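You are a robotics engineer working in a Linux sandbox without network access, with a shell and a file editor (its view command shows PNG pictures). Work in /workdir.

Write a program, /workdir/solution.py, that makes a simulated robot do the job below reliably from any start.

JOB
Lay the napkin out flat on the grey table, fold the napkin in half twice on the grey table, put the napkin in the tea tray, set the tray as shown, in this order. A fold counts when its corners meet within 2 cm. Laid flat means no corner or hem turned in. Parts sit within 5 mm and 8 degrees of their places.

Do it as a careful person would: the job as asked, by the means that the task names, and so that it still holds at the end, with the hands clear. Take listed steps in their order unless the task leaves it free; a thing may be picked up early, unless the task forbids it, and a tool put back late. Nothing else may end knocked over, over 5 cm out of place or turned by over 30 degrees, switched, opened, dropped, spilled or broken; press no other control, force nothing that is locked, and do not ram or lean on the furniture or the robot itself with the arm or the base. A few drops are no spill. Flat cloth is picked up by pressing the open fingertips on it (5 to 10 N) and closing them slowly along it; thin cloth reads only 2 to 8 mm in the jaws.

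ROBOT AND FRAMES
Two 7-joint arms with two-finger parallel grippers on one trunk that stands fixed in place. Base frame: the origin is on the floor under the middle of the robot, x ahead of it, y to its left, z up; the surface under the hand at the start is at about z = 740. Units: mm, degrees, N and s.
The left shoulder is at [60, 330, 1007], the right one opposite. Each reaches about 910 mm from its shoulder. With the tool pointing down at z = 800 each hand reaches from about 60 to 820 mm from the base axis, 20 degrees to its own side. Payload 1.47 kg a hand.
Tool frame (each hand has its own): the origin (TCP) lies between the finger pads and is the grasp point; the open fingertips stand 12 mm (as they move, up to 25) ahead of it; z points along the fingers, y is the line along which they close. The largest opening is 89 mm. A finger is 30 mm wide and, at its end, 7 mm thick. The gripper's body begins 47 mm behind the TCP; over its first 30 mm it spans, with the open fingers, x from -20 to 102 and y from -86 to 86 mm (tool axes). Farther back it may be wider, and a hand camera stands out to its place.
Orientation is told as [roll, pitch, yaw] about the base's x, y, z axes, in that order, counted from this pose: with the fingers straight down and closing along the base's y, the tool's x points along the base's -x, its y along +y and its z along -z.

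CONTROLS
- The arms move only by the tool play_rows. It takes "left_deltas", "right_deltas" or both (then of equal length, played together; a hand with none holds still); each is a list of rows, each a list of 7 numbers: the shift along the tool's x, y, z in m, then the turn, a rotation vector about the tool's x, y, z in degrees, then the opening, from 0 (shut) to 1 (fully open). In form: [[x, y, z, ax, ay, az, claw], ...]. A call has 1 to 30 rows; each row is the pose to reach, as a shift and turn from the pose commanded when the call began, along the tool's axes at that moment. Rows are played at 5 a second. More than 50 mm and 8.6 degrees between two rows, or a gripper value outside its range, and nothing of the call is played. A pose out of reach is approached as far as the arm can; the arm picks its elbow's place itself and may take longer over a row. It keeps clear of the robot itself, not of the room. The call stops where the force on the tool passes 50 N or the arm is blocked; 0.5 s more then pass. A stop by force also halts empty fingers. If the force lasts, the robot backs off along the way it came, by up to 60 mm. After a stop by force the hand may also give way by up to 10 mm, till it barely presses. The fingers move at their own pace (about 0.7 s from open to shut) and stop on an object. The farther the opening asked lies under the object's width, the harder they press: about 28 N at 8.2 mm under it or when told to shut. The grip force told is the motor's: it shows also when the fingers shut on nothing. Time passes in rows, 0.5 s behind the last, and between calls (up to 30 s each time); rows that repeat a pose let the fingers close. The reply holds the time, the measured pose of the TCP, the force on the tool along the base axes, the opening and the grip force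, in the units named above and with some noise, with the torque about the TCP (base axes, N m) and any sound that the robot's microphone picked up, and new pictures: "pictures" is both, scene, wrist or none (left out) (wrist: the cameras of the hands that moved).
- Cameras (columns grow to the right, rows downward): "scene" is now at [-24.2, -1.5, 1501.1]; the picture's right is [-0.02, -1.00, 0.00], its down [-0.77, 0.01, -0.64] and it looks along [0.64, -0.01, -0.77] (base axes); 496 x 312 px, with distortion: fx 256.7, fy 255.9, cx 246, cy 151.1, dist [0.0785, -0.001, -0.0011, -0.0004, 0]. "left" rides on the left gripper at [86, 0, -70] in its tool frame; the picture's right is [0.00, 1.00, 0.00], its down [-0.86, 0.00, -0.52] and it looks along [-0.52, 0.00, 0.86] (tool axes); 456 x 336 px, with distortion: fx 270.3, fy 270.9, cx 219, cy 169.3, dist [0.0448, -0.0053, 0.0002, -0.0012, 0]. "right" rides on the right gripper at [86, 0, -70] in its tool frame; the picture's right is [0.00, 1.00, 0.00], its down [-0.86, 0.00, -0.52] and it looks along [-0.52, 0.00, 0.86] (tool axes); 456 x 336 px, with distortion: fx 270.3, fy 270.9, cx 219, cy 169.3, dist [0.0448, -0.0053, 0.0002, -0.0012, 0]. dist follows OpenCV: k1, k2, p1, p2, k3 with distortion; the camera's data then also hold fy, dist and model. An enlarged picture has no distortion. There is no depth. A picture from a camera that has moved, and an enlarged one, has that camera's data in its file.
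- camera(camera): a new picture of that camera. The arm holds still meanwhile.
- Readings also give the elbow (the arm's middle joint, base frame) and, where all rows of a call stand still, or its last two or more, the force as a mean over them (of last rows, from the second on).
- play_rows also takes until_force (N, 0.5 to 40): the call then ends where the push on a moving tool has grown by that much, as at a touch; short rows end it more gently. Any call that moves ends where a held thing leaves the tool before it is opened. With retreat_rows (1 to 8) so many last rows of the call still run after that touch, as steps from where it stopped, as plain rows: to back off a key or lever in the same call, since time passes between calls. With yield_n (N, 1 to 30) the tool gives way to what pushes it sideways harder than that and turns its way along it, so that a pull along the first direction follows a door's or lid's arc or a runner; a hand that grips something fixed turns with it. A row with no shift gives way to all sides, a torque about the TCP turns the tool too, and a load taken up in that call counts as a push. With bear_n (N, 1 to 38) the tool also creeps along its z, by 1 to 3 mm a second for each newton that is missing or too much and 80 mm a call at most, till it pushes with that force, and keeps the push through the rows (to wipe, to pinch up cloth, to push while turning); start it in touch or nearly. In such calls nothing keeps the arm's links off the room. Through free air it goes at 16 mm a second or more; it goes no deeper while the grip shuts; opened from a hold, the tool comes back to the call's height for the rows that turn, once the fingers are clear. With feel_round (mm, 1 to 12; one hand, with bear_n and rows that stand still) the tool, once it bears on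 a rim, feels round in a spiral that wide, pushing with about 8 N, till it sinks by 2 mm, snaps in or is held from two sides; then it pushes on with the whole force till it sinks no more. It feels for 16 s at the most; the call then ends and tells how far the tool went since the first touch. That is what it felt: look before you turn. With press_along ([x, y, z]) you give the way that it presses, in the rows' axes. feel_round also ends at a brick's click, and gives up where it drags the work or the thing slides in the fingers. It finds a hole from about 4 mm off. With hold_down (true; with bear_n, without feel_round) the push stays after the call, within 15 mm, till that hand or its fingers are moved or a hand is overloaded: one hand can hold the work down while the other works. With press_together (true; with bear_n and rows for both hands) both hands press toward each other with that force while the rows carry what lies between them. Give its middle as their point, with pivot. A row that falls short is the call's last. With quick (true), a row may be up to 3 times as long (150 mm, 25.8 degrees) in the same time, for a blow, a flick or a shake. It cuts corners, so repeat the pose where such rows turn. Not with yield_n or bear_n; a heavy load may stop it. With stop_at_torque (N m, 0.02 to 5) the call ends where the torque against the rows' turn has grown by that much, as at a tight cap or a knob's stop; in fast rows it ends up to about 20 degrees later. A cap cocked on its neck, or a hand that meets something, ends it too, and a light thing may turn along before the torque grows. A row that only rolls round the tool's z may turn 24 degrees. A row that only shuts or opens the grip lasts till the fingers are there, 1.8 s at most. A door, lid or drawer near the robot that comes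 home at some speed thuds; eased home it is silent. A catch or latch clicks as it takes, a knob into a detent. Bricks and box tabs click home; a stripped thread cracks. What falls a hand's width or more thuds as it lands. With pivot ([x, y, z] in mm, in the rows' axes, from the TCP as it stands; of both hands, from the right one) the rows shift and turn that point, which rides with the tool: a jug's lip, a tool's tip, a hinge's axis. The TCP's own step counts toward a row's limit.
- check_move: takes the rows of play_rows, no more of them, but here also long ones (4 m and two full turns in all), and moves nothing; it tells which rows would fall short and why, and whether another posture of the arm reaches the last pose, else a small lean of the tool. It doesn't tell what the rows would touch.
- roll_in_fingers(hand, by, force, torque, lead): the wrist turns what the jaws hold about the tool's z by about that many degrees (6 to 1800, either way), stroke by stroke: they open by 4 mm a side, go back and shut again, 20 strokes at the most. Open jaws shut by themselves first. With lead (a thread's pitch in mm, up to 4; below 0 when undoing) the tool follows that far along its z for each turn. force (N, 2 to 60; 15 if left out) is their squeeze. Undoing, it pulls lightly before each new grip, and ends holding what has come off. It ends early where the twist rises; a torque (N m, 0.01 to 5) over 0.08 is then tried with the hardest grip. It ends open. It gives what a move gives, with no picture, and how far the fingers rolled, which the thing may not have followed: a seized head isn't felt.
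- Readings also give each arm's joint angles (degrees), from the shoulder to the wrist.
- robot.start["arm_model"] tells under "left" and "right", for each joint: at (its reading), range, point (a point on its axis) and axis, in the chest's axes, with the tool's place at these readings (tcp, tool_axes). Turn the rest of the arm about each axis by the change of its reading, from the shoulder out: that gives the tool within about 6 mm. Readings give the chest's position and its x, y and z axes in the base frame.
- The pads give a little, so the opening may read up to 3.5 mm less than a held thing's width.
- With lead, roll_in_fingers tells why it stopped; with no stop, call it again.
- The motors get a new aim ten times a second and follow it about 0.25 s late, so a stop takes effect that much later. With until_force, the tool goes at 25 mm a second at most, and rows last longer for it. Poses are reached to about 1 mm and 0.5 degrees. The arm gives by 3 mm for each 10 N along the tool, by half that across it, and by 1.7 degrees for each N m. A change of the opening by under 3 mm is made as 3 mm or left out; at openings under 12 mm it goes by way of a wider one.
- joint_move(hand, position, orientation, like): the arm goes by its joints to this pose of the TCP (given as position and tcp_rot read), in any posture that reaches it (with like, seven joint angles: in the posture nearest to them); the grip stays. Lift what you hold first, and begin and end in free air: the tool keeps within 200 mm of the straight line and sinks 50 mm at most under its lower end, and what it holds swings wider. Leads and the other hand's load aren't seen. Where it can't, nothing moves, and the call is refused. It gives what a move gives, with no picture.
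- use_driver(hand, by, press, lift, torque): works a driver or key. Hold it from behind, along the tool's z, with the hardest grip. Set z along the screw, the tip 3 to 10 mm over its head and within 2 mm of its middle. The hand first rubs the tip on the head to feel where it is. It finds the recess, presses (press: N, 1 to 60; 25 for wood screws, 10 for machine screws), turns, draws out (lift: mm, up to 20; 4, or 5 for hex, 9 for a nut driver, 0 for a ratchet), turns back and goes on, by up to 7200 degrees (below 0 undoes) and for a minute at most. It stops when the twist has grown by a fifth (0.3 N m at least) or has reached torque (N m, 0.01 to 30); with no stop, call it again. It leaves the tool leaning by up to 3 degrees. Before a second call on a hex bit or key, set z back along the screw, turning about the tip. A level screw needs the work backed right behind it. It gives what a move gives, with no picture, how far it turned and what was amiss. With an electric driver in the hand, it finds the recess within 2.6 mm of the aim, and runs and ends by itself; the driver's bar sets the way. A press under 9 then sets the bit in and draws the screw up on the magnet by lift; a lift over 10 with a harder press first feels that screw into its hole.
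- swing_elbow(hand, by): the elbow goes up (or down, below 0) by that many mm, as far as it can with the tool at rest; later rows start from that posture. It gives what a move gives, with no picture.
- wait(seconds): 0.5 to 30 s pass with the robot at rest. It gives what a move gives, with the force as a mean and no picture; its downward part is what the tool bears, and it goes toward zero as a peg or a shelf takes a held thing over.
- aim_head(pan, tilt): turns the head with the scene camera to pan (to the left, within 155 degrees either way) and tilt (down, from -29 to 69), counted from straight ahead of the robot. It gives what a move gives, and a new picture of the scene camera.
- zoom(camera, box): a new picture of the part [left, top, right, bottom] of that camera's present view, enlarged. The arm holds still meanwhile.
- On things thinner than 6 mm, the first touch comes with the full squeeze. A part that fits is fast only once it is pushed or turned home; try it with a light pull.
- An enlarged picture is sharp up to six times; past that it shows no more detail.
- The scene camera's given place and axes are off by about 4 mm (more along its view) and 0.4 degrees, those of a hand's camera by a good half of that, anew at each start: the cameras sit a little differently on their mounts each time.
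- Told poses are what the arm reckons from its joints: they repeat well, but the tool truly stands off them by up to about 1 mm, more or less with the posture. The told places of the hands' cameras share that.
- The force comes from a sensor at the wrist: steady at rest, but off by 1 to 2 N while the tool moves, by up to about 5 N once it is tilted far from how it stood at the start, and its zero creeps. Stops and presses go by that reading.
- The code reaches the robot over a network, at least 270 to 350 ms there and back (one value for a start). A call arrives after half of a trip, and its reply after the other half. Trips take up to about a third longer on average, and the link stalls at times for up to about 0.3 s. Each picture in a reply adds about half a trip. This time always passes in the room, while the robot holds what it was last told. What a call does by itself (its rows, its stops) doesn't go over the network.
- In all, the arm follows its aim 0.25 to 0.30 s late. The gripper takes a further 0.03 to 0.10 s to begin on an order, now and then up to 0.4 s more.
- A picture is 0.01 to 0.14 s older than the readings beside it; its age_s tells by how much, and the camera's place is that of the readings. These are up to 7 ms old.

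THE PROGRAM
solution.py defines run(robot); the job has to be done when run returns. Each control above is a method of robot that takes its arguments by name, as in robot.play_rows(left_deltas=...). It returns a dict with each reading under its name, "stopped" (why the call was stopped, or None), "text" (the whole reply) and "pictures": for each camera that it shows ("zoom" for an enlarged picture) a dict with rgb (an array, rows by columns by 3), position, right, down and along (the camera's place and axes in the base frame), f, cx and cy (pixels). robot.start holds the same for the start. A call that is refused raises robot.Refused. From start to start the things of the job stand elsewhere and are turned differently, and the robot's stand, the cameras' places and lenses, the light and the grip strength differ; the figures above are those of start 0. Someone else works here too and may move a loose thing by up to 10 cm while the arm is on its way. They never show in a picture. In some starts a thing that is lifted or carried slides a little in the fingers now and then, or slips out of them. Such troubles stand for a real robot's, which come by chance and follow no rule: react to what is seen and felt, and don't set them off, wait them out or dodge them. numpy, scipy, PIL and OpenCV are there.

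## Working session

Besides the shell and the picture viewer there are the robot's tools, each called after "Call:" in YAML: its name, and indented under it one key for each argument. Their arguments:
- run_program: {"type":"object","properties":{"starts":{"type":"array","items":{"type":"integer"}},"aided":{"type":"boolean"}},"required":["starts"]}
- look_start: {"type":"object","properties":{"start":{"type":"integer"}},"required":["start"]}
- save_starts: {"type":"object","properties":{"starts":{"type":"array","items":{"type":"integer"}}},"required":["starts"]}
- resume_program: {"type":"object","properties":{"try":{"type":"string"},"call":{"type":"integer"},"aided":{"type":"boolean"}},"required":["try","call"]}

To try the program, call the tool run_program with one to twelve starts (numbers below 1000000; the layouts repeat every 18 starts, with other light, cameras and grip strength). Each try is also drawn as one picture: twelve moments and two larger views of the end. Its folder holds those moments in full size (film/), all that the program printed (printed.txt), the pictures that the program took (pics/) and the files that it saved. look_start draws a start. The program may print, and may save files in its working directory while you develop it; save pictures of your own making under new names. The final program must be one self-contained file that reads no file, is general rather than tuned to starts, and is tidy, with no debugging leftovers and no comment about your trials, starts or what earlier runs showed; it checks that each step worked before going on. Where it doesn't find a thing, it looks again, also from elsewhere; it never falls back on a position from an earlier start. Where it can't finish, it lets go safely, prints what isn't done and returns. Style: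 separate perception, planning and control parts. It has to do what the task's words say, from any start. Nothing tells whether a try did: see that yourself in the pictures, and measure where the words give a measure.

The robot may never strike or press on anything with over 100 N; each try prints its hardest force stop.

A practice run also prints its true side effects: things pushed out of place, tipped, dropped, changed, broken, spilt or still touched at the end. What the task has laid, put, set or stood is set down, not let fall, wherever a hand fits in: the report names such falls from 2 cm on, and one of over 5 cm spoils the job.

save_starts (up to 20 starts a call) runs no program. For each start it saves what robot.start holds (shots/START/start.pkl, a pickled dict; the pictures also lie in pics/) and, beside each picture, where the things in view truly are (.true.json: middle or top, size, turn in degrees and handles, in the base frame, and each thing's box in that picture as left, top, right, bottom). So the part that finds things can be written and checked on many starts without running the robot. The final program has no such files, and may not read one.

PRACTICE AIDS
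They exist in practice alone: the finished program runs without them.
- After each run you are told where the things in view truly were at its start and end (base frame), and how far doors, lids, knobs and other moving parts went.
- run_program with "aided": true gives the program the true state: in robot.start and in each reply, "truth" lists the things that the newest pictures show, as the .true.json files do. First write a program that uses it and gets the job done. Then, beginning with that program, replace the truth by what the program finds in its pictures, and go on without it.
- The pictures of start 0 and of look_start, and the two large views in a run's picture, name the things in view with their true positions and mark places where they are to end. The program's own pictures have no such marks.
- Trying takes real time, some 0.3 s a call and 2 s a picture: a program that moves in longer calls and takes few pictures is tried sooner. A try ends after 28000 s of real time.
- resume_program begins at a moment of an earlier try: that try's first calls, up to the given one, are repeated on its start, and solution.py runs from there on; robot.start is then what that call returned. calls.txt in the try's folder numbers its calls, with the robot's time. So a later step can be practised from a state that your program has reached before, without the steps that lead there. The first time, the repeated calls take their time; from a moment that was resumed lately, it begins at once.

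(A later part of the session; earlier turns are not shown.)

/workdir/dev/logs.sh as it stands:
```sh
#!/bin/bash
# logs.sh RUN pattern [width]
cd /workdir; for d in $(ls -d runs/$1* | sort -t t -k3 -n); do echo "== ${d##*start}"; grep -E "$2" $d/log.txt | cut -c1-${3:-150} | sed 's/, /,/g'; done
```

Call:
run_program:
  starts: [72,73,74,21,22,24,44,46,48,65,68,71]
  aided: true

```text
start 72: the program ran to its end; ended at 244 s after 95 calls; force stops 0; side effects: none; picture: runs/039_start72/film.png
truly, at the start (base frame, mm): napkin middle [649.0, 396.0, 759.0], its own corners [[604.0, 395.0, 742.0], [635.0, 484.0, 752.0], [712.0, 349.0, 785.0], [630.0, 299.0, 741.0]], 28% lying open; grey table top [750.0, -35.0, 740.0], turned 90.0 degrees; tea tray top [669.0, -277.0, 745.0], turned -94.0 degrees; tea tray middle [672.0, -228.0, 749.0], turned -94.0 degrees; red saucer middle [492.0, -37.0, 756.0], turned -118.0 degrees; green tea beaker middle [492.0, -218.0, 774.0], turned -90.0 degrees; red saucer middle [492.0, -146.0, 756.0], turned -90.0 degrees; green tea beaker middle [492.0, -286.0, 774.0], turned -90.0 degrees; copper tea caddy middle [492.0, -354.0, 779.0], turned -90.0 degrees; cup board middle [492.0, -210.0, 744.0], turned -90.0 degrees; tea tray leaflet middle [937.0, 76.0, 873.0], turned -89.0 degrees
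truly, at the end (base frame, mm): napkin middle [667.0, -276.0, 754.0], its own corners [[725.0, -339.0, 748.0], [746.0, -311.0, 746.0], [749.0, -302.0, 746.0], [718.0, -268.0, 746.0]], 21% lying open; grey table top [750.0, -35.0, 740.0], turned 90.0 degrees; tea tray top [669.0, -277.0, 745.0], turned -94.0 degrees; tea tray middle [672.0, -228.0, 749.0], turned -94.0 degrees; red saucer middle [492.0, -37.0, 756.0], turned -118.0 degrees; green tea beaker middle [492.0, -218.0, 774.0], turned -90.0 degrees; red saucer middle [492.0, -146.0, 756.0], turned -90.0 degrees; green tea beaker middle [492.0, -286.0, 774.0], turned -90.0 degrees; copper tea caddy middle [492.0, -354.0, 779.0], turned -90.0 degrees; cup board middle [492.0, -210.0, 744.0], turned -90.0 degrees
truly, parts that move: green mailer left front ear turns from 90 (shut) to 0 (open) degrees: -0 at the start, -0 to -0 on the way, -0 at the end

start 73: the program ran to its end; ended at 250 s after 93 calls; force stops 0; side effects: none; picture: runs/039_start73/film.png
truly, at the start (base frame, mm): napkin middle [562.0, 254.0, 758.0], its own corners [[488.0, 256.0, 741.0], [553.0, 337.0, 747.0], [694.0, 296.0, 741.0], [535.0, 155.0, 741.0]], 33% lying open; grey table top [700.0, -185.0, 740.0], turned 90.0 degrees; tea tray top [642.0, -423.0, 745.0], turned -92.0 degrees; tea tray middle [644.0, -373.0, 749.0], turned -92.0 degrees; red saucer middle [444.0, -207.0, 756.0], turned -89.0 degrees; green tea beaker middle [446.0, -354.0, 774.0], turned -89.0 degrees; red saucer middle [445.0, -282.0, 756.0], turned -89.0 degrees; green tea beaker middle [447.0, -422.0, 774.0], turned -89.0 degrees; copper tea caddy middle [456.0, -545.0, 774.0], turned 178.0 degrees
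truly, at the end (base frame, mm): napkin middle [630.0, -425.0, 754.0], its own corners [[664.0, -496.0, 747.0], [692.0, -504.0, 746.0], [701.0, -443.0, 746.0], [629.0, -353.0, 746.0]], 21% lying open; grey table top [700.0, -185.0, 740.0], turned 90.0 degrees; tea tray top [642.0, -423.0, 745.0], turned -92.0 degrees; tea tray middle [644.0, -373.0, 749.0], turned -92.0 degrees; red saucer middle [444.0, -207.0, 756.0], turned -89.0 degrees; green tea beaker middle [446.0, -354.0, 774.0], turned -89.0 degrees; red saucer middle [445.0, -282.0, 756.0], turned -89.0 degrees; green tea beaker middle [447.0, -422.0, 774.0], turned -89.0 degrees; copper tea caddy middle [456.0, -545.0, 774.0], turned 178.0 degrees; cup board middle [446.0, -346.0, 744.0], turned -89.0 degrees

start 74: the program ran to its end; ended at 243 s after 95 calls; force stops 0; side effects: none; picture: runs/039_start74/film.png
truly, at the start (base frame, mm): napkin middle [491.0, 306.0, 759.0], its own corners [[437.0, 328.0, 741.0], [508.0, 400.0, 746.0], [610.0, 293.0, 745.0], [447.0, 232.0, 743.0]], 34% lying open; grey table top [650.0, -185.0, 740.0], turned 90.0 degrees; tea tray top [599.0, -429.0, 745.0], turned -93.0 degrees; tea tray middle [601.0, -379.0, 749.0], turned -93.0 degrees; red saucer middle [407.0, -183.0, 755.0], turned -28.0 degrees; green tea beaker middle [392.0, -368.0, 774.0], turned -90.0 degrees; red saucer middle [392.0, -296.0, 756.0], turned -90.0 degrees; green tea beaker middle [401.0, -592.0, 765.0], turned -126.0 degrees; copper tea caddy middle [392.0, -504.0, 779.0], turned -90.0 degrees; cup board middle [392.0, -360.0, 744.0], turned -90.0 degrees
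truly, at the end (base frame, mm): napkin middle [600.0, -433.0, 754.0], its own corners [[643.0, -498.0, 750.0], [675.0, -489.0, 746.0], [665.0, -487.0, 746.0], [634.0, -454.0, 747.0]], 21% lying open; grey table top [650.0, -185.0, 740.0], turned 90.0 degrees; tea tray top [599.0, -429.0, 745.0], turned -93.0 degrees; tea tray middle [601.0, -379.0, 749.0], turned -93.0 degrees; red saucer middle [407.0, -183.0, 755.0], turned -28.0 degrees; green tea beaker middle [392.0, -368.0, 774.0], turned -90.0 degrees; red saucer middle [392.0, -296.0, 756.0], turned -90.0 degrees; green tea beaker middle [401.0, -592.0, 765.0], turned -126.0 degrees; copper tea caddy middle [392.0, -504.0, 779.0], turned -90.0 degrees; cup board middle [392.0, -360.0, 744.0], turned -90.0 degrees; tea tray leaflet middle [844.0, -131.0, 873.0], turned -89.0 degrees

start 21: the program ran to its end; ended at 239 s after 93 calls; force stops 0; side effects: none; picture: runs/039_start21/film.png
truly, at the start (base frame, mm): napkin middle [423.0, 373.0, 759.0], its own corners [[384.0, 388.0, 741.0], [456.0, 447.0, 746.0], [547.0, 358.0, 755.0], [359.0, 281.0, 741.0]], 33% lying open; grey table top [600.0, -85.0, 740.0], turned 90.0 degrees; tea tray top [528.0, -315.0, 745.0], turned -90.0 degrees; tea tray middle [528.0, -265.0, 749.0], turned -90.0 degrees; red saucer middle [530.0, -32.0, 747.0], turned -64.0 degrees; green tea beaker middle [342.0, -268.0, 774.0], turned -90.0 degrees; red saucer middle [342.0, -196.0, 756.0], turned -90.0 degrees; green tea beaker middle [360.0, -370.0, 774.0], turned 72.0 degrees; copper tea caddy middle [386.0, -475.0, 770.0], turned 126.0 degrees; cup board middle [342.0, -260.0, 744.0], turned -90.0 degrees; tea tray leaflet middle [793.0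, 39.0, 873.0], turned -94.0 degrees
truly, at the end (base frame, mm): napkin middle [488.0, -214.0, 759.0], its own corners [[559.0, -383.0, 747.0], [412.0, -167.0, 758.0], [436.0, -104.0, 741.0], [525.0, -106.0, 759.0]], 37% lying open; grey table top [600.0, -85.0, 740.0], turned 90.0 degrees; tea tray top [528.0, -315.0, 745.0], turned -90.0 degrees; tea tray middle [528.0, -265.0, 749.0], turned -90.0 degrees; red saucer middle [530.0, -32.0, 747.0], turned -64.0 degrees; green tea beaker middle [342.0, -268.0, 774.0], turned -90.0 degrees; red saucer middle [342.0, -196.0, 756.0], turned -90.0 degrees; green tea beaker middle [360.0, -370.0, 774.0], turned 72.0 degrees; copper tea caddy middle [386.0, -475.0, 770.0], turned 126.0 degrees; cup board middle [342.0, -260.0, 744.0], turned -90.0 degrees

start 22: the program ran to its end; ended at 335 s after 142 calls; force stops 0; side effects: none; picture: runs/039_start22/film.png
truly, at the start (base frame, mm): napkin middle [588.0, 355.0, 759.0], its own corners [[508.0, 356.0, 741.0], [582.0, 435.0, 751.0], [721.0, 398.0, 741.0], [540.0, 274.0, 742.0]], 32% lying open; grey table top [700.0, -85.0, 740.0], turned 90.0 degrees; tea tray top [625.0, -358.0, 745.0], turned -88.0 degrees; tea tray middle [624.0, -308.0, 749.0], turned -88.0 degrees; red saucer middle [458.0, -86.0, 756.0], turned -73.0 degrees; green tea beaker middle [442.0, -268.0, 774.0], turned -90.0 degrees; red saucer middle [442.0, -196.0, 756.0], turned -90.0 degrees; green tea beaker middle [442.0, -336.0, 774.0], turned -90.0 degrees; copper tea caddy middle [442.0, -404.0, 779.0], turned -90.0 degrees; cup board middle [442.0, -260.0, 744.0], turned -90.0 degrees
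truly, at the end (base frame, mm): napkin middle [607.0, 167.0, 741.0], its own corners [[504.0, 351.0, 745.0], [777.0, 261.0, 741.0], [711.0, -16.0, 741.0], [433.0, 70.0, 741.0]], 93% lying open; grey table top [700.0, -85.0, 740.0], turned 90.0 degrees; tea tray top [625.0, -358.0, 745.0], turned -88.0 degrees; tea tray middle [624.0, -308.0, 749.0], turned -88.0 degrees; red saucer middle [458.0, -86.0, 756.0], turned -73.0 degrees; green tea beaker middle [442.0, -268.0, 774.0], turned -90.0 degrees; red saucer middle [442.0, -196.0, 756.0], turned -90.0 degrees; green tea beaker middle [442.0, -336.0, 774.0], turned -90.0 degrees; copper tea caddy middle [442.0, -404.0, 779.0], turned -90.0 degrees; cup board middle [442.0, -260.0, 744.0], turned -90.0 degrees; tea tray leaflet middle [878.0, 62.0, 873.0], turned -88.0 degrees
EXC

start 24: the program ran to its end; ended at 241 s after 95 calls; force stops 0; side effects: none; picture: runs/039_start24/film.png
truly, at the start (base frame, mm): napkin middle [536.0, 261.0, 757.0], its own corners [[479.0, 323.0, 750.0], [558.0, 343.0, 752.0], [664.0, 244.0, 741.0], [463.0, 182.0, 741.0]], 34% lying open; grey table top [650.0, -185.0, 740.0], turned 90.0 degrees; tea tray top [582.0, -463.0, 745.0], turned -85.0 degrees; tea tray middle [578.0, -413.0, 749.0], turned -85.0 degrees; red saucer middle [392.0, -220.0, 756.0], turned -90.0 degrees; green tea beaker middle [392.0, -368.0, 774.0], turned -90.0 degrees; red saucer middle [392.0, -296.0, 756.0], turned -90.0 degrees; green tea beaker middle [392.0, -436.0, 774.0], turned -90.0 degrees; copper tea caddy middle [395.0, -589.0, 770.0], turned 39.0 degrees; cup board middle [392.0, -360.0, 744.0], turned -90.0 degrees; tea tray leaflet middle [826.0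, -101.0, 873.0], turned -92.0 degrees
truly, at the end (base frame, mm): napkin middle [576.0, -456.0, 756.0], its own corners [[646.0, -525.0, 750.0], [648.0, -508.0, 746.0], [624.0, -499.0, 745.0], [642.0, -431.0, 746.0]], 23% lying open; grey table top [650.0, -185.0, 740.0], turned 90.0 degrees; tea tray top [582.0, -463.0, 745.0], turned -85.0 degrees; tea tray middle [578.0, -413.0, 749.0], turned -85.0 degrees; red saucer middle [392.0, -220.0, 756.0], turned -90.0 degrees; green tea beaker middle [392.0, -368.0, 774.0], turned -90.0 degrees; red saucer middle [392.0, -296.0, 756.0], turned -90.0 degrees; green tea beaker middle [392.0, -436.0, 774.0], turned -90.0 degrees; copper tea caddy middle [395.0, -589.0, 770.0], turned 39.0 degrees; cup board middle [392.0, -360.0, 744.0], turned -90.0 degrees

start 44: the program ran to its end; ended at 257 s after 99 calls; force stops 0; side effects: none; picture: runs/039_start44/film.png
truly, at the start (base frame, mm): napkin middle [606.0, 389.0, 758.0], its own corners [[557.0, 414.0, 741.0], [623.0, 482.0, 755.0], [736.0, 383.0, 741.0], [553.0, 331.0, 741.0]], 33% lying open; grey table top [800.0, -85.0, 740.0], turned 90.0 degrees; tea tray top [740.0, -330.0, 745.0], turned -95.0 degrees; tea tray middle [744.0, -280.0, 749.0], turned -95.0 degrees; red saucer middle [606.0, -27.0, 747.0], turned 66.0 degrees; green tea beaker middle [542.0, -281.0, 774.0], turned -89.0 degrees; red saucer middle [542.0, -209.0, 756.0], turned -89.0 degrees; green tea beaker middle [543.0, -349.0, 774.0], turned -89.0 degrees; copper tea caddy middle [557.0, -503.0, 762.0], turned -177.0 degrees; cup board middle [542.0, -273.0, 744.0], turned -89.0 degrees
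truly, at the end (base frame, mm): napkin middle [735.0, -315.0, 759.0], its own corners [[788.0, -377.0, 754.0], [810.0, -378.0, 750.0], [788.0, -354.0, 746.0], [735.0, -274.0, 745.0]], 19% lying open; grey table top [800.0, -85.0, 740.0], turned 90.0 degrees; tea tray top [740.0, -330.0, 745.0], turned -95.0 degrees; tea tray middle [744.0, -280.0, 749.0], turned -95.0 degrees; red saucer middle [606.0, -27.0, 747.0], turned 66.0 degrees; green tea beaker middle [542.0, -281.0, 774.0], turned -89.0 degrees; red saucer middle [542.0, -209.0, 756.0], turned -89.0 degrees; green tea beaker middle [543.0, -349.0, 774.0], turned -89.0 degrees; copper tea caddy middle [557.0, -503.0, 762.0], turned -177.0 degrees; cup board middle [542.0, -273.0, 744.0], turned -89.0 degrees
truly, parts that move: green mailer left front ear turns from 90 (shut) to 0 (open) degrees: -0 at the start, -0 to -0 on the way, -0 at the end

start 46: the program ran to its end; ended at 271 s after 112 calls; force stops 0; side effects: none; picture: runs/039_start46/film.png
truly, at the start (base frame, mm): napkin middle [531.0, 195.0, 758.0], its own corners [[509.0, 224.0, 741.0], [587.0, 261.0, 759.0], [638.0, 106.0, 741.0], [457.0, 156.0, 742.0]], 34% lying open; grey table top [650.0, -235.0, 740.0], turned 90.0 degrees; tea tray top [604.0, -490.0, 745.0], turned -90.0 degrees; tea tray middle [605.0, -440.0, 749.0], turned -90.0 degrees; red saucer middle [407.0, -214.0, 752.0], turned 100.0 degrees; green tea beaker middle [392.0, -418.0, 774.0], turned -90.0 degrees; red saucer middle [392.0, -346.0, 756.0], turned -90.0 degrees; green tea beaker middle [415.0, -486.0, 774.0], turned -94.0 degrees; copper tea caddy middle [430.0, -632.0, 770.0], turned -152.0 degrees; cup board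 middle [392.0, -410.0, 744.0], turned -90.0 degrees; tea tray leaflet middle [849.0, -95.0, 873.0], turned -90.0 degrees
truly, at the end (base frame, mm): napkin middle [598.0, -466.0, 755.0], its own corners [[676.0, -506.0, 756.0], [664.0, -524.0, 747.0], [676.0, -534.0, 746.0], [632.0, -523.0, 747.0]], 22% lying open; grey table top [650.0, -235.0, 740.0], turned 90.0 degrees; tea tray top [604.0, -490.0, 745.0], turned -90.0 degrees; tea tray middle [605.0, -440.0, 749.0], turned -90.0 degrees; red saucer middle [407.0, -214.0, 752.0], turned 100.0 degrees; green tea beaker middle [392.0, -418.0, 774.0], turned -90.0 degrees; red saucer middle [392.0, -346.0, 756.0], turned -90.0 degrees; green tea beaker middle [415.0, -486.0, 774.0], turned -94.0 degrees; copper tea caddy middle [430.0, -632.0, 770.0], turned -152.0 degrees; cup board middle [392.0, -410.0, 744.0], turned -90.0 degrees

start 48: the program ran to its end; ended at 242 s after 97 calls; force stops 0; side effects: none; picture: runs/039_start48/film.png
truly, at the start (base frame, mm): napkin middle [532.0, 286.0, 757.0], its own corners [[462.0, 284.0, 740.0], [543.0, 385.0, 763.0], [670.0, 322.0, 741.0], [496.0, 222.0, 741.0]], 34% lying open; grey table top [700.0, -135.0, 740.0], turned 90.0 degrees; tea tray top [653.0, -389.0, 745.0], turned -87.0 degrees; tea tray middle [651.0, -339.0, 749.0], turned -87.0 degrees; red saucer middle [459.0, -116.0, 752.0], turned 26.0 degrees; green tea beaker middle [442.0, -318.0, 774.0], turned -90.0 degrees; red saucer middle [442.0, -246.0, 756.0], turned -90.0 degrees; green tea beaker middle [461.0, -404.0, 774.0], turned 64.0 degrees; copper tea caddy middle [471.0, -537.0, 762.0], turned -178.0 degrees; cup board middle [442.0, -310.0, 744.0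], turned -90.0 degrees
truly, at the end (base frame, mm): napkin middle [650.0, -385.0, 756.0], its own corners [[727.0, -435.0, 750.0], [720.0, -452.0, 748.0], [719.0, -449.0, 746.0], [673.0, -377.0, 745.0]], 22% lying open; grey table top [700.0, -135.0, 740.0], turned 90.0 degrees; tea tray top [653.0, -389.0, 745.0], turned -87.0 degrees; tea tray middle [651.0, -339.0, 749.0], turned -87.0 degrees; red saucer middle [459.0, -116.0, 752.0], turned 26.0 degrees; green tea beaker middle [442.0, -318.0, 774.0], turned -90.0 degrees; red saucer middle [442.0, -246.0, 756.0], turned -90.0 degrees; green tea beaker middle [461.0, -404.0, 774.0], turned 64.0 degrees; copper tea caddy middle [471.0, -537.0, 762.0], turned -178.0 degrees; cup board middle [442.0, -310.0, 744.0], turned -90.0 degrees

start 65: the program ran to its end; ended at 126 s after 57 calls; force stops 0; side effects: tt cloth is still touched; picture: runs/039_start65/film.png
truly, at the start (base frame, mm): napkin middle [587.0, 320.0, 757.0], its own corners [[526.0, 352.0, 740.0], [611.0, 405.0, 748.0], [722.0, 299.0, 741.0], [541.0, 239.0, 743.0]], 35% lying open; grey table top [700.0, -135.0, 740.0], turned 90.0 degrees; tea tray top [645.0, -408.0, 745.0], turned -95.0 degrees; tea tray middle [649.0, -358.0, 749.0], turned -95.0 degrees; red saucer middle [524.0, -80.0, 747.0], turned 177.0 degrees; green tea beaker middle [442.0, -318.0, 774.0], turned -90.0 degrees; red saucer middle [442.0, -246.0, 756.0], turned -90.0 degrees; green tea beaker middle [442.0, -386.0, 774.0], turned -90.0 degrees; copper tea caddy middle [442.0, -454.0, 779.0], turned -90.0 degrees; cup board middle [442.0, -310.0, 744.0], turned -90.0 degrees
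truly, at the end (base frame, mm): napkin middle [610.0, 149.0, 742.0], its own corners [[507.0, 315.0, 747.0], [777.0, 265.0, 741.0], [712.0, -22.0, 741.0], [441.0, 33.0, 741.0]], 93% lying open; grey table top [700.0, -135.0, 740.0], turned 90.0 degrees; tea tray middle [649.0, -358.0, 749.0], turned -95.0 degrees; red saucer middle [524.0, -80.0, 747.0], turned 177.0 degrees; green tea beaker middle [442.0, -318.0, 774.0], turned -90.0 degrees; red saucer middle [442.0, -246.0, 756.0], turned -90.0 degrees; green tea beaker middle [442.0, -386.0, 774.0], turned -90.0 degrees; copper tea caddy middle [442.0, -454.0, 779.0], turned -90.0 degrees; tea tray leaflet middle [913.0, -36.0, 873.0], turned -92.0 degrees; cup board middle [442.0, -310.0, 744.0], turned -90.0 degrees
EXC

start 68: the program ran to its end; ended at 227 s after 95 calls; force stops 0; side effects: none; picture: runs/039_start68/film.png
truly, at the start (base frame, mm): napkin middle [464.0, 275.0, 757.0], its own corners [[435.0, 300.0, 741.0], [527.0, 342.0, 748.0], [579.0, 199.0, 741.0], [416.0, 203.0, 741.0]], 36% lying open; grey table top [650.0, -185.0, 740.0], turned 90.0 degrees; tea tray top [601.0, -446.0, 745.0], turned -92.0 degrees; tea tray middle [603.0, -396.0, 749.0], turned -92.0 degrees; red saucer middle [402.0, -94.0, 747.0], turned -62.0 degrees; green tea beaker middle [392.0, -368.0, 774.0], turned -90.0 degrees; red saucer middle [392.0, -296.0, 756.0], turned -90.0 degrees; green tea beaker middle [392.0, -436.0, 774.0], turned -90.0 degrees; copper tea caddy middle [393.0, -591.0, 770.0], turned 34.0 degrees; cup board middle [392.0, -360.0, 744.0], turned -90.0 degrees
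truly, at the end (base frame, mm): napkin middle [599.0, -438.0, 755.0], its own corners [[609.0, -533.0, 746.0], [655.0, -519.0, 747.0], [655.0, -523.0, 746.0], [679.0, -395.0, 748.0]], 24% lying open; grey table top [650.0, -185.0, 740.0], turned 90.0 degrees; tea tray top [601.0, -446.0, 745.0], turned -92.0 degrees; tea tray middle [603.0, -396.0, 749.0], turned -92.0 degrees; red saucer middle [402.0, -94.0, 747.0], turned -62.0 degrees; green tea beaker middle [392.0, -368.0, 774.0], turned -90.0 degrees; red saucer middle [392.0, -296.0, 756.0], turned -90.0 degrees; green tea beaker middle [392.0, -436.0, 774.0], turned -90.0 degrees; copper tea caddy middle [393.0, -591.0, 770.0], turned 34.0 degrees; cup board middle [392.0, -360.0, 744.0], turned -90.0 degrees

start 71: the program ran to its end; ended at 260 s after 99 calls; force stops 0; side effects: none; picture: runs/039_start71/film.png
truly, at the start (base frame, mm): napkin middle [499.0, 337.0, 754.0], its own corners [[442.0, 355.0, 741.0], [552.0, 410.0, 742.0], [627.0, 275.0, 741.0], [453.0, 267.0, 749.0]], 38% lying open; grey table top [600.0, -135.0, 740.0], turned 90.0 degrees; tea tray top [562.0, -386.0, 745.0], turned -89.0 degrees; tea tray middle [562.0, -336.0, 749.0], turned -89.0 degrees; red saucer middle [348.0, -123.0, 753.0], turned -103.0 degrees; green tea beaker middle [342.0, -318.0, 774.0], turned -90.0 degrees; red saucer middle [342.0, -246.0, 756.0], turned -90.0 degrees; green tea beaker middle [342.0, -386.0, 774.0], turned -90.0 degrees; copper tea caddy middle [366.0, -539.0, 762.0], turned 5.0 degrees; tea tray leaflet middle [813.0, -79.0, 873.0], turned -86.0 degrees
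truly, at the end (base frame, mm): napkin middle [548.0, -382.0, 753.0], its own corners [[579.0, -460.0, 748.0], [613.0, -458.0, 746.0], [607.0, -459.0, 746.0], [562.0, -362.0, 745.0]], 24% lying open; grey table top [600.0, -135.0, 740.0], turned 90.0 degrees; tea tray top [562.0, -386.0, 745.0], turned -89.0 degrees; tea tray middle [562.0, -336.0, 749.0], turned -89.0 degrees; red saucer middle [348.0, -123.0, 753.0], turned -103.0 degrees; green tea beaker middle [342.0, -318.0, 774.0], turned -90.0 degrees; red saucer middle [342.0, -246.0, 756.0], turned -90.0 degrees; green tea beaker middle [342.0, -386.0, 774.0], turned -90.0 degrees; copper tea caddy middle [366.0, -539.0, 762.0], turned 5.0 degrees; cup board middle [342.0, -310.0, 744.0], turned -90.0 degrees
```

```bash
cd /workdir; R=$(ls runs | tail -1 | cut -c1-3); bash dev/logs.sh $R 'FLAT \[|^cal|GAPS|^edge|Error|Failed:|Slipped:|Refused|NOTE' 110 | tr '\n' ' ' | sed 's/==/\n==/g; s/  */ /g'
```

```text
== 21 FLAT [290. 289. 292. 285.] [12. 1. 1. 8.] cal [ 0.8 -1.5] [0. 1.7] NOTE 58 left hand out of reach,approached as far as the arm can: row 5 (row 5: joint 4 at its end (1 is at th GAPS1 [30.2 29.4] [[-25,17,0],[24,17,0]] edge 0.0 GAPS2 48.4 [[-26,23,15],[6,18,2],[0,0,0],[20,21,0]] GAPSd 47.8 [[-26,23,16],[3,19,2],[0,0,0],[19,22,0]] GAPS3 [ 69.5 261.5] [[147,-216,-11],[89,-2,18]] 
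== 22 <run_path>.Failed: the napkin does not come flat 
== 24 FLAT [288. 294. 296. 287.] [12. 2. 1. 1.] cal [-0.2 -3. ] [2.6 0.6] GAPS1 [3.6 7. ] [[-3,-2,0],[7,0,0]] edge 0.0 GAPS2 17.9 [[-4,-8,11],[1,-8,2],[0,0,0],[6,2,0]] GAPSd 17.9 [[-4,-7,11],[1,-7,2],[0,0,0],[6,3,0]] GAPS3 94.2 [[22,-26,5],[24,-9,1],[0,0,0],[18,68,1]] 
== 44 FLAT [292. 291. 292. 292.] [1. 1. 1. 9.] cal [-0.3 0.7] [-1.4 0. ] GAPS1 [27.5 17. ] [[-23,15,1],[11,13,0]] edge 0.0 GAPS2 40.0 [[-27,-2,7],[1,6,2],[0,0,0],[9,14,0]] GAPSd 41.7 [[-29,-3,7],[0,7,2],[0,0,0],[8,15,0]] GAPS3 [96. 22.4] [[-22,1,4],[-53,80,-1]] 
== 46 FLAT [292. 291. 294. 290.] [11. 1. 1. 1.] cal [-3. 0.3] [-0.3 1.8] GAPS1 [10.3 47.6] [[9,-4,3],[-45,7,14]] edge 0.0 GAPS2 43.2 [[-6,16,8],[-14,6,3],[0,0,0],[-42,10,1]] GAPSd 43.7 [[-9,15,8],[-15,5,3],[0,0,0],[-43,8,1]] GAPS3 48.0 [[0,28,10],[-12,10,1],[0,0,0],[-44,11,1]] 
== 48 FLAT [291. 293. 295. 286.] [1. 1. 1. 1.] cal [ 0.1 -1.4] [1.3 0.8] GAPS1 [17.5 16.4] [[-17,4,0],[12,10,5]] edge 0.0 GAPS2 33.6 [[-17,-4,6],[-1,-3,1],[0,0,0],[13,11,4]] GAPSd 32.7 [[-16,-4,6],[0,-2,1],[0,0,0],[13,11,4]] GAPS3 88.6 [[54,-58,5],[47,-75,3],[46,-72,1],[0,0,0]] 
== 65 FLAT [290. 294. 295. 285.] [6. 1. 1. 1.] cal [-1.1 1.2] [2.6 1.9] <run_path>.Slipped: what was held has slipped out 
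== 68 FLAT [290. 293. 295. 290.] [1. 1. 1. 1.] cal [-2. -0.] [ 3.4 -0. ] GAPS1 [12.3 5.1] [[-12,2,-2],[5,1,0]] edge 0.0 GAPS2 10.9 [[-10,3,3],[-3,3,2],[-3,1,1],[0,0,0]] GAPSd 10.9 [[-10,3,3],[-3,3,2],[-3,0,1],[0,0,0]] GAPS3 [126.3 47.1] [[-46,-10,0],[24,124,1]] 
== 71 FLAT [287. 293. 293. 286.] [4. 1. 1. 1.] cal [ 2.9 -2.9] [-1.4 -0.8] GAPS1 [11.4 10.8] [[-10,-5,-2],[-4,10,0]] edge 0.0 GAPS2 15.7 [[-11,9,3],[1,-1,1],[0,0,0],[-8,3,0]] GAPSd 12.4 [[-7,6,3],[3,-1,1],[0,0,0],[1,6,0]] GAPS3 [99.5 28.1] [[-28,-1,2],[-17,98,-3]] 
== 72 FLAT [289. 294. 294. 288.] [6. 1. 1. 1.] cal [ 3.2 -0.2] [-0.1 1.3] GAPS1 [17. 33.2] [[-12,-12,0],[-32,-9,0]] edge 0.0 GAPS2 29.4 [[-18,7,4],[0,0,0],[8,4,0],[-21,-1,0]] GAPSd 29.4 [[-19,6,4],[0,0,0],[8,4,0],[-21,-1,0]] GAPS3 71.4 [[-21,-28,2],[0,0,0],[3,9,0],[-28,43,0]] 
== 73 FLAT [291. 293. 295. 288.] [ 2. 1. 1. 11.] cal [0.7 0.7] [ 0.9 -0.9] GAPS1 [19.2 8.6] [[-19,3,0],[7,5,0]] edge 0.0 GAPS2 28.0 [[-20,-5,5],[0,-4,1],[0,0,0],[6,4,0]] GAPSd 40.9 [[-33,-8,3],[0,-4,2],[0,0,0],[6,4,0]] GAPS3 [115.3 29.1] [[-28,8,1],[-72,90,0]] 
== 74 FLAT [289. 293. 293. 287.] [9. 2. 1. 1.] cal [-2.4 1.5] [1.9 1.2] GAPS1 [33. 32.5] [[-32,8,0],[-18,27,2]] edge 0.0 GAPS2 38.9 [[-22,-3,10],[11,1,1],[0,0,0],[-21,23,4]] GAPSd 39.1 [[-34,-4,7],[0,0,0],[-9,0,0],[-30,25,2]] GAPS3 53.9 [[-32,-9,4],[0,0,0],[-10,2,0],[-41,35,1]] 
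```

```bash
cd /workdir && ls && wc -l src/*.py dev/*.py && cat src/00_head.py src/10_geometry.py
```

```text
__pycache__
dev
pics
runs
shots
solution.py
src
start0
tmp
   35 src/00_head.py
  137 src/10_geometry.py
  130 src/20_pictures.py
  119 src/22_napkin.py
  182 src/24_tea_set.py
   46 src/30_planning.py
   36 src/32_tea_plan.py
  118 src/40_control.py
  156 src/50_napkin_steps.py
  178 src/52_tray_steps.py
  205 dev/base.py
   60 dev/e030.py
   30 dev/e1.py
   12 dev/e_tray.py
   12 dev/heaps.py
   66 dev/hooks.py
   13 dev/ik.py
   10 dev/lib.py
   16 dev/looks.py
   15 dev/mont.py
    6 dev/pics.py
 1582 total
"""Lay a napkin flat, fold it twice, put it in the tea tray and set the tray.

Parts: geometry, perception, planning, control, and the steps of the job.
Lengths are in mm, angles in degrees, places in the robot's base frame.
"""
from collections import namedtuple
from contextlib import suppress
from functools import partial

import cv2
import numpy as np
from scipy import ndimage, optimize
from scipy.spatial.transform import Rotation

HANDS = ("left", "right")
SHOULDER = {"left": np.array([60.0, 330.0, 1007.0]), "right": np.array([60.0, -330.0, 1007.0])}
HAND_CAMERA = np.array([86.0, 0.0, -70.0])  # in the tool's frame
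CAMERA_SLANT = 31.0                         # between the hand camera's view and the fingers
FULL_OPEN = 88.8
TABLE = 740.0                               # height of the table's top
NAPKIN = 294.0                              # side of the napkin
HEM_STRIPE = 6.0                            # width of the white stripe along one hem
CORNERS = np.array([(1, 1), (-1, 1), (-1, -1), (1, -1)])
TRAY_SIZE = (230.0, 320.0)
TRAY_FLOOR = 5.0                            # over the table


class Failed(Exception):
    """A step of the job could not be done."""


class Slipped(Failed):
    """What a hand held has left it."""


# ----------------------------------------------------------------------------
# Geometry
#
# A pose is an array [x, y, z, heading, lean_x, lean_y, opening]. The heading is the
# side on which the hand's camera sits, the lean is the way the fingers point away
# from straight down. Poses of this form can be blended linearly.
# ----------------------------------------------------------------------------

def unit(degrees):
    return np.array([np.cos(np.radians(degrees)), np.sin(np.radians(degrees))])


def azimuth(v):
    return float(np.degrees(np.arctan2(v[1], v[0])))


def wrap(degrees, around=0.0):
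    return (degrees - around + 180.0) % 360.0 - 180.0 + around


def distance(a, b):
    return float(np.linalg.norm(np.asarray(a, float) - b))


def leaning(lean):
    return Rotation.from_rotvec([lean[1], -lean[0], 0.0], degrees=True)


def tool_axes(heading, lean):
    """The tool's x, y and z as the columns of a matrix."""
    turn = leaning(lean) * Rotation.from_euler("z", heading, degrees=True)
    return turn.as_matrix() @ np.diag([1.0, -1.0, -1.0])


def axes_of(pose):
    return tool_axes(pose[3], pose[4:6])


def heading_and_lean(axes):
    along = axes[:, 2]
    lean = np.degrees(np.arctan2(np.hypot(*along[:2]), -along[2])) * unit(azimuth(along))
    return azimuth(leaning(lean).inv().apply(axes[:, 0])), lean


def finger_length(opening):
    """How far the fingertips stand ahead of the TCP: the fingers swing on links."""
    return np.sqrt(62.0 ** 2 - ((opening - 13.0) / 2) ** 2) - 36.8


def tcp_at(point, heading, lean=(0, 0), opening=0.0):
    return np.array([*point, heading, *lean, opening], float)


def pinch_at(point, heading, lean=(0, 0), opening=0.0):
    """The pose in which the fingertips, once shut, meet at the point."""
    return tcp_at(point - tool_axes(heading, lean)[:, 2] * finger_length(0.0), heading, lean, opening)


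def tips_at(point, heading, lean=(0, 0), opening=0.0):
    """The pose with the fingertips on either side of the point, their lowest edge at its height."""
    axes = tool_axes(heading, lean)
    tcp = point - axes[:, 2] * finger_length(opening)
    tcp[2] += 13.0 * abs(axes[2, 0]) + (opening / 2 + 5.0) * abs(axes[2, 1])
    return tcp_at(tcp, heading, lean, opening)


def lower_finger_at(point, heading, lean, opening):
    """The pose of a leaning tool with the inner edge of its lower fingertip at the point."""
    axes = tool_axes(heading, lean)
    upward = axes[:, 1] * np.sign(axes[2, 1])
    return tcp_at(point + upward * opening / 2 - axes[:, 2] * finger_length(opening), heading, lean, opening)


def camera_at(point, heading):
    """The pose in which the hand's camera is at the point and looks straight down."""
    lean = CAMERA_SLANT * unit(heading)
    return tcp_at(point - tool_axes(heading, lean) @ HAND_CAMERA, heading, lean, FULL_OPEN)


def over_table(xy, height):
    return np.array([xy[0], xy[1], TABLE + height])


def shifted(pose, by):
    return pose + np.r_[by, 0, 0, 0, 0]


def opened(pose, opening):
    return np.r_[pose[:6], opening]


def lean_to_reach(hand, point, spare=15.0):
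    """The least lean, away from the shoulder, with which the fingertips reach the point."""
    out = point[:2] - SHOULDER[hand][:2]
    for degrees in range(61):
        cos, sin = unit(degrees)
        wrist = (np.hypot(*out) - 76 * cos - 272 * sin, point[2] + 272 * cos - 76 * sin - SHOULDER[hand][2])
        if np.hypot(*wrist) < 648.0 - spare:
            break
    return degrees * unit(azimuth(out))


def lean_back(hand, point, most):
    """The lean that points the fingers back towards the robot by as much as the reach allows, up to most."""
    for degrees in np.arange(-most, 1.0, 2.5):
        wrist = point - tool_axes(0, (degrees, 0))[:, 2] * 272 - SHOULDER[hand]
        if np.linalg.norm(wrist) < 648.0 + 76 * np.cos(np.radians(degrees)) - 20:
            return np.array([degrees, 0.0])
    return lean_to_reach(hand, point)


def arm_span(hand, pose):
    """How far the wrist is from the shoulder: the arm works well between 250 and 620."""
    along = axes_of(pose)[:, 2]
    wrist = pose[:3] - 247 * along - SHOULDER[hand]
    aside = np.linalg.norm(np.cross(wrist, along))
    return float(np.hypot(wrist @ along, aside - 76))


def hand_balls(pose):
    """Centres and radii of balls that wrap the fingers, the gripper, its camera and the wrist."""
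    half = pose[6] / 2
    balls = [(92, 0, -78, 26), (62, 0, -110, 16), (-55, 0, -150, 25), (0, 0, -170, 48), (0, 0, -220, 52),
             (0, 0, -265, 55)]
    for side in (-1, 1):
        balls += [(0, side * (half + 4), 8, 18), (0, side * (half + 22), -40, 26), (0, side * 28, -80, 42),
                  (0, side * 28, -125, 42)]
    balls = np.array(balls, float)
    return pose[:3] + balls[:, :3] @ axes_of(pose).T, balls[:, 3]


def gap_between(pose, other):
    (centres, radii), (other_centres, other_radii) = hand_balls(pose), hand_balls(other)
    spans = np.linalg.norm(centres[:, None] - other_centres[None], axis=2)
    return float((spans - radii[:, None] - other_radii[None]).min())
```

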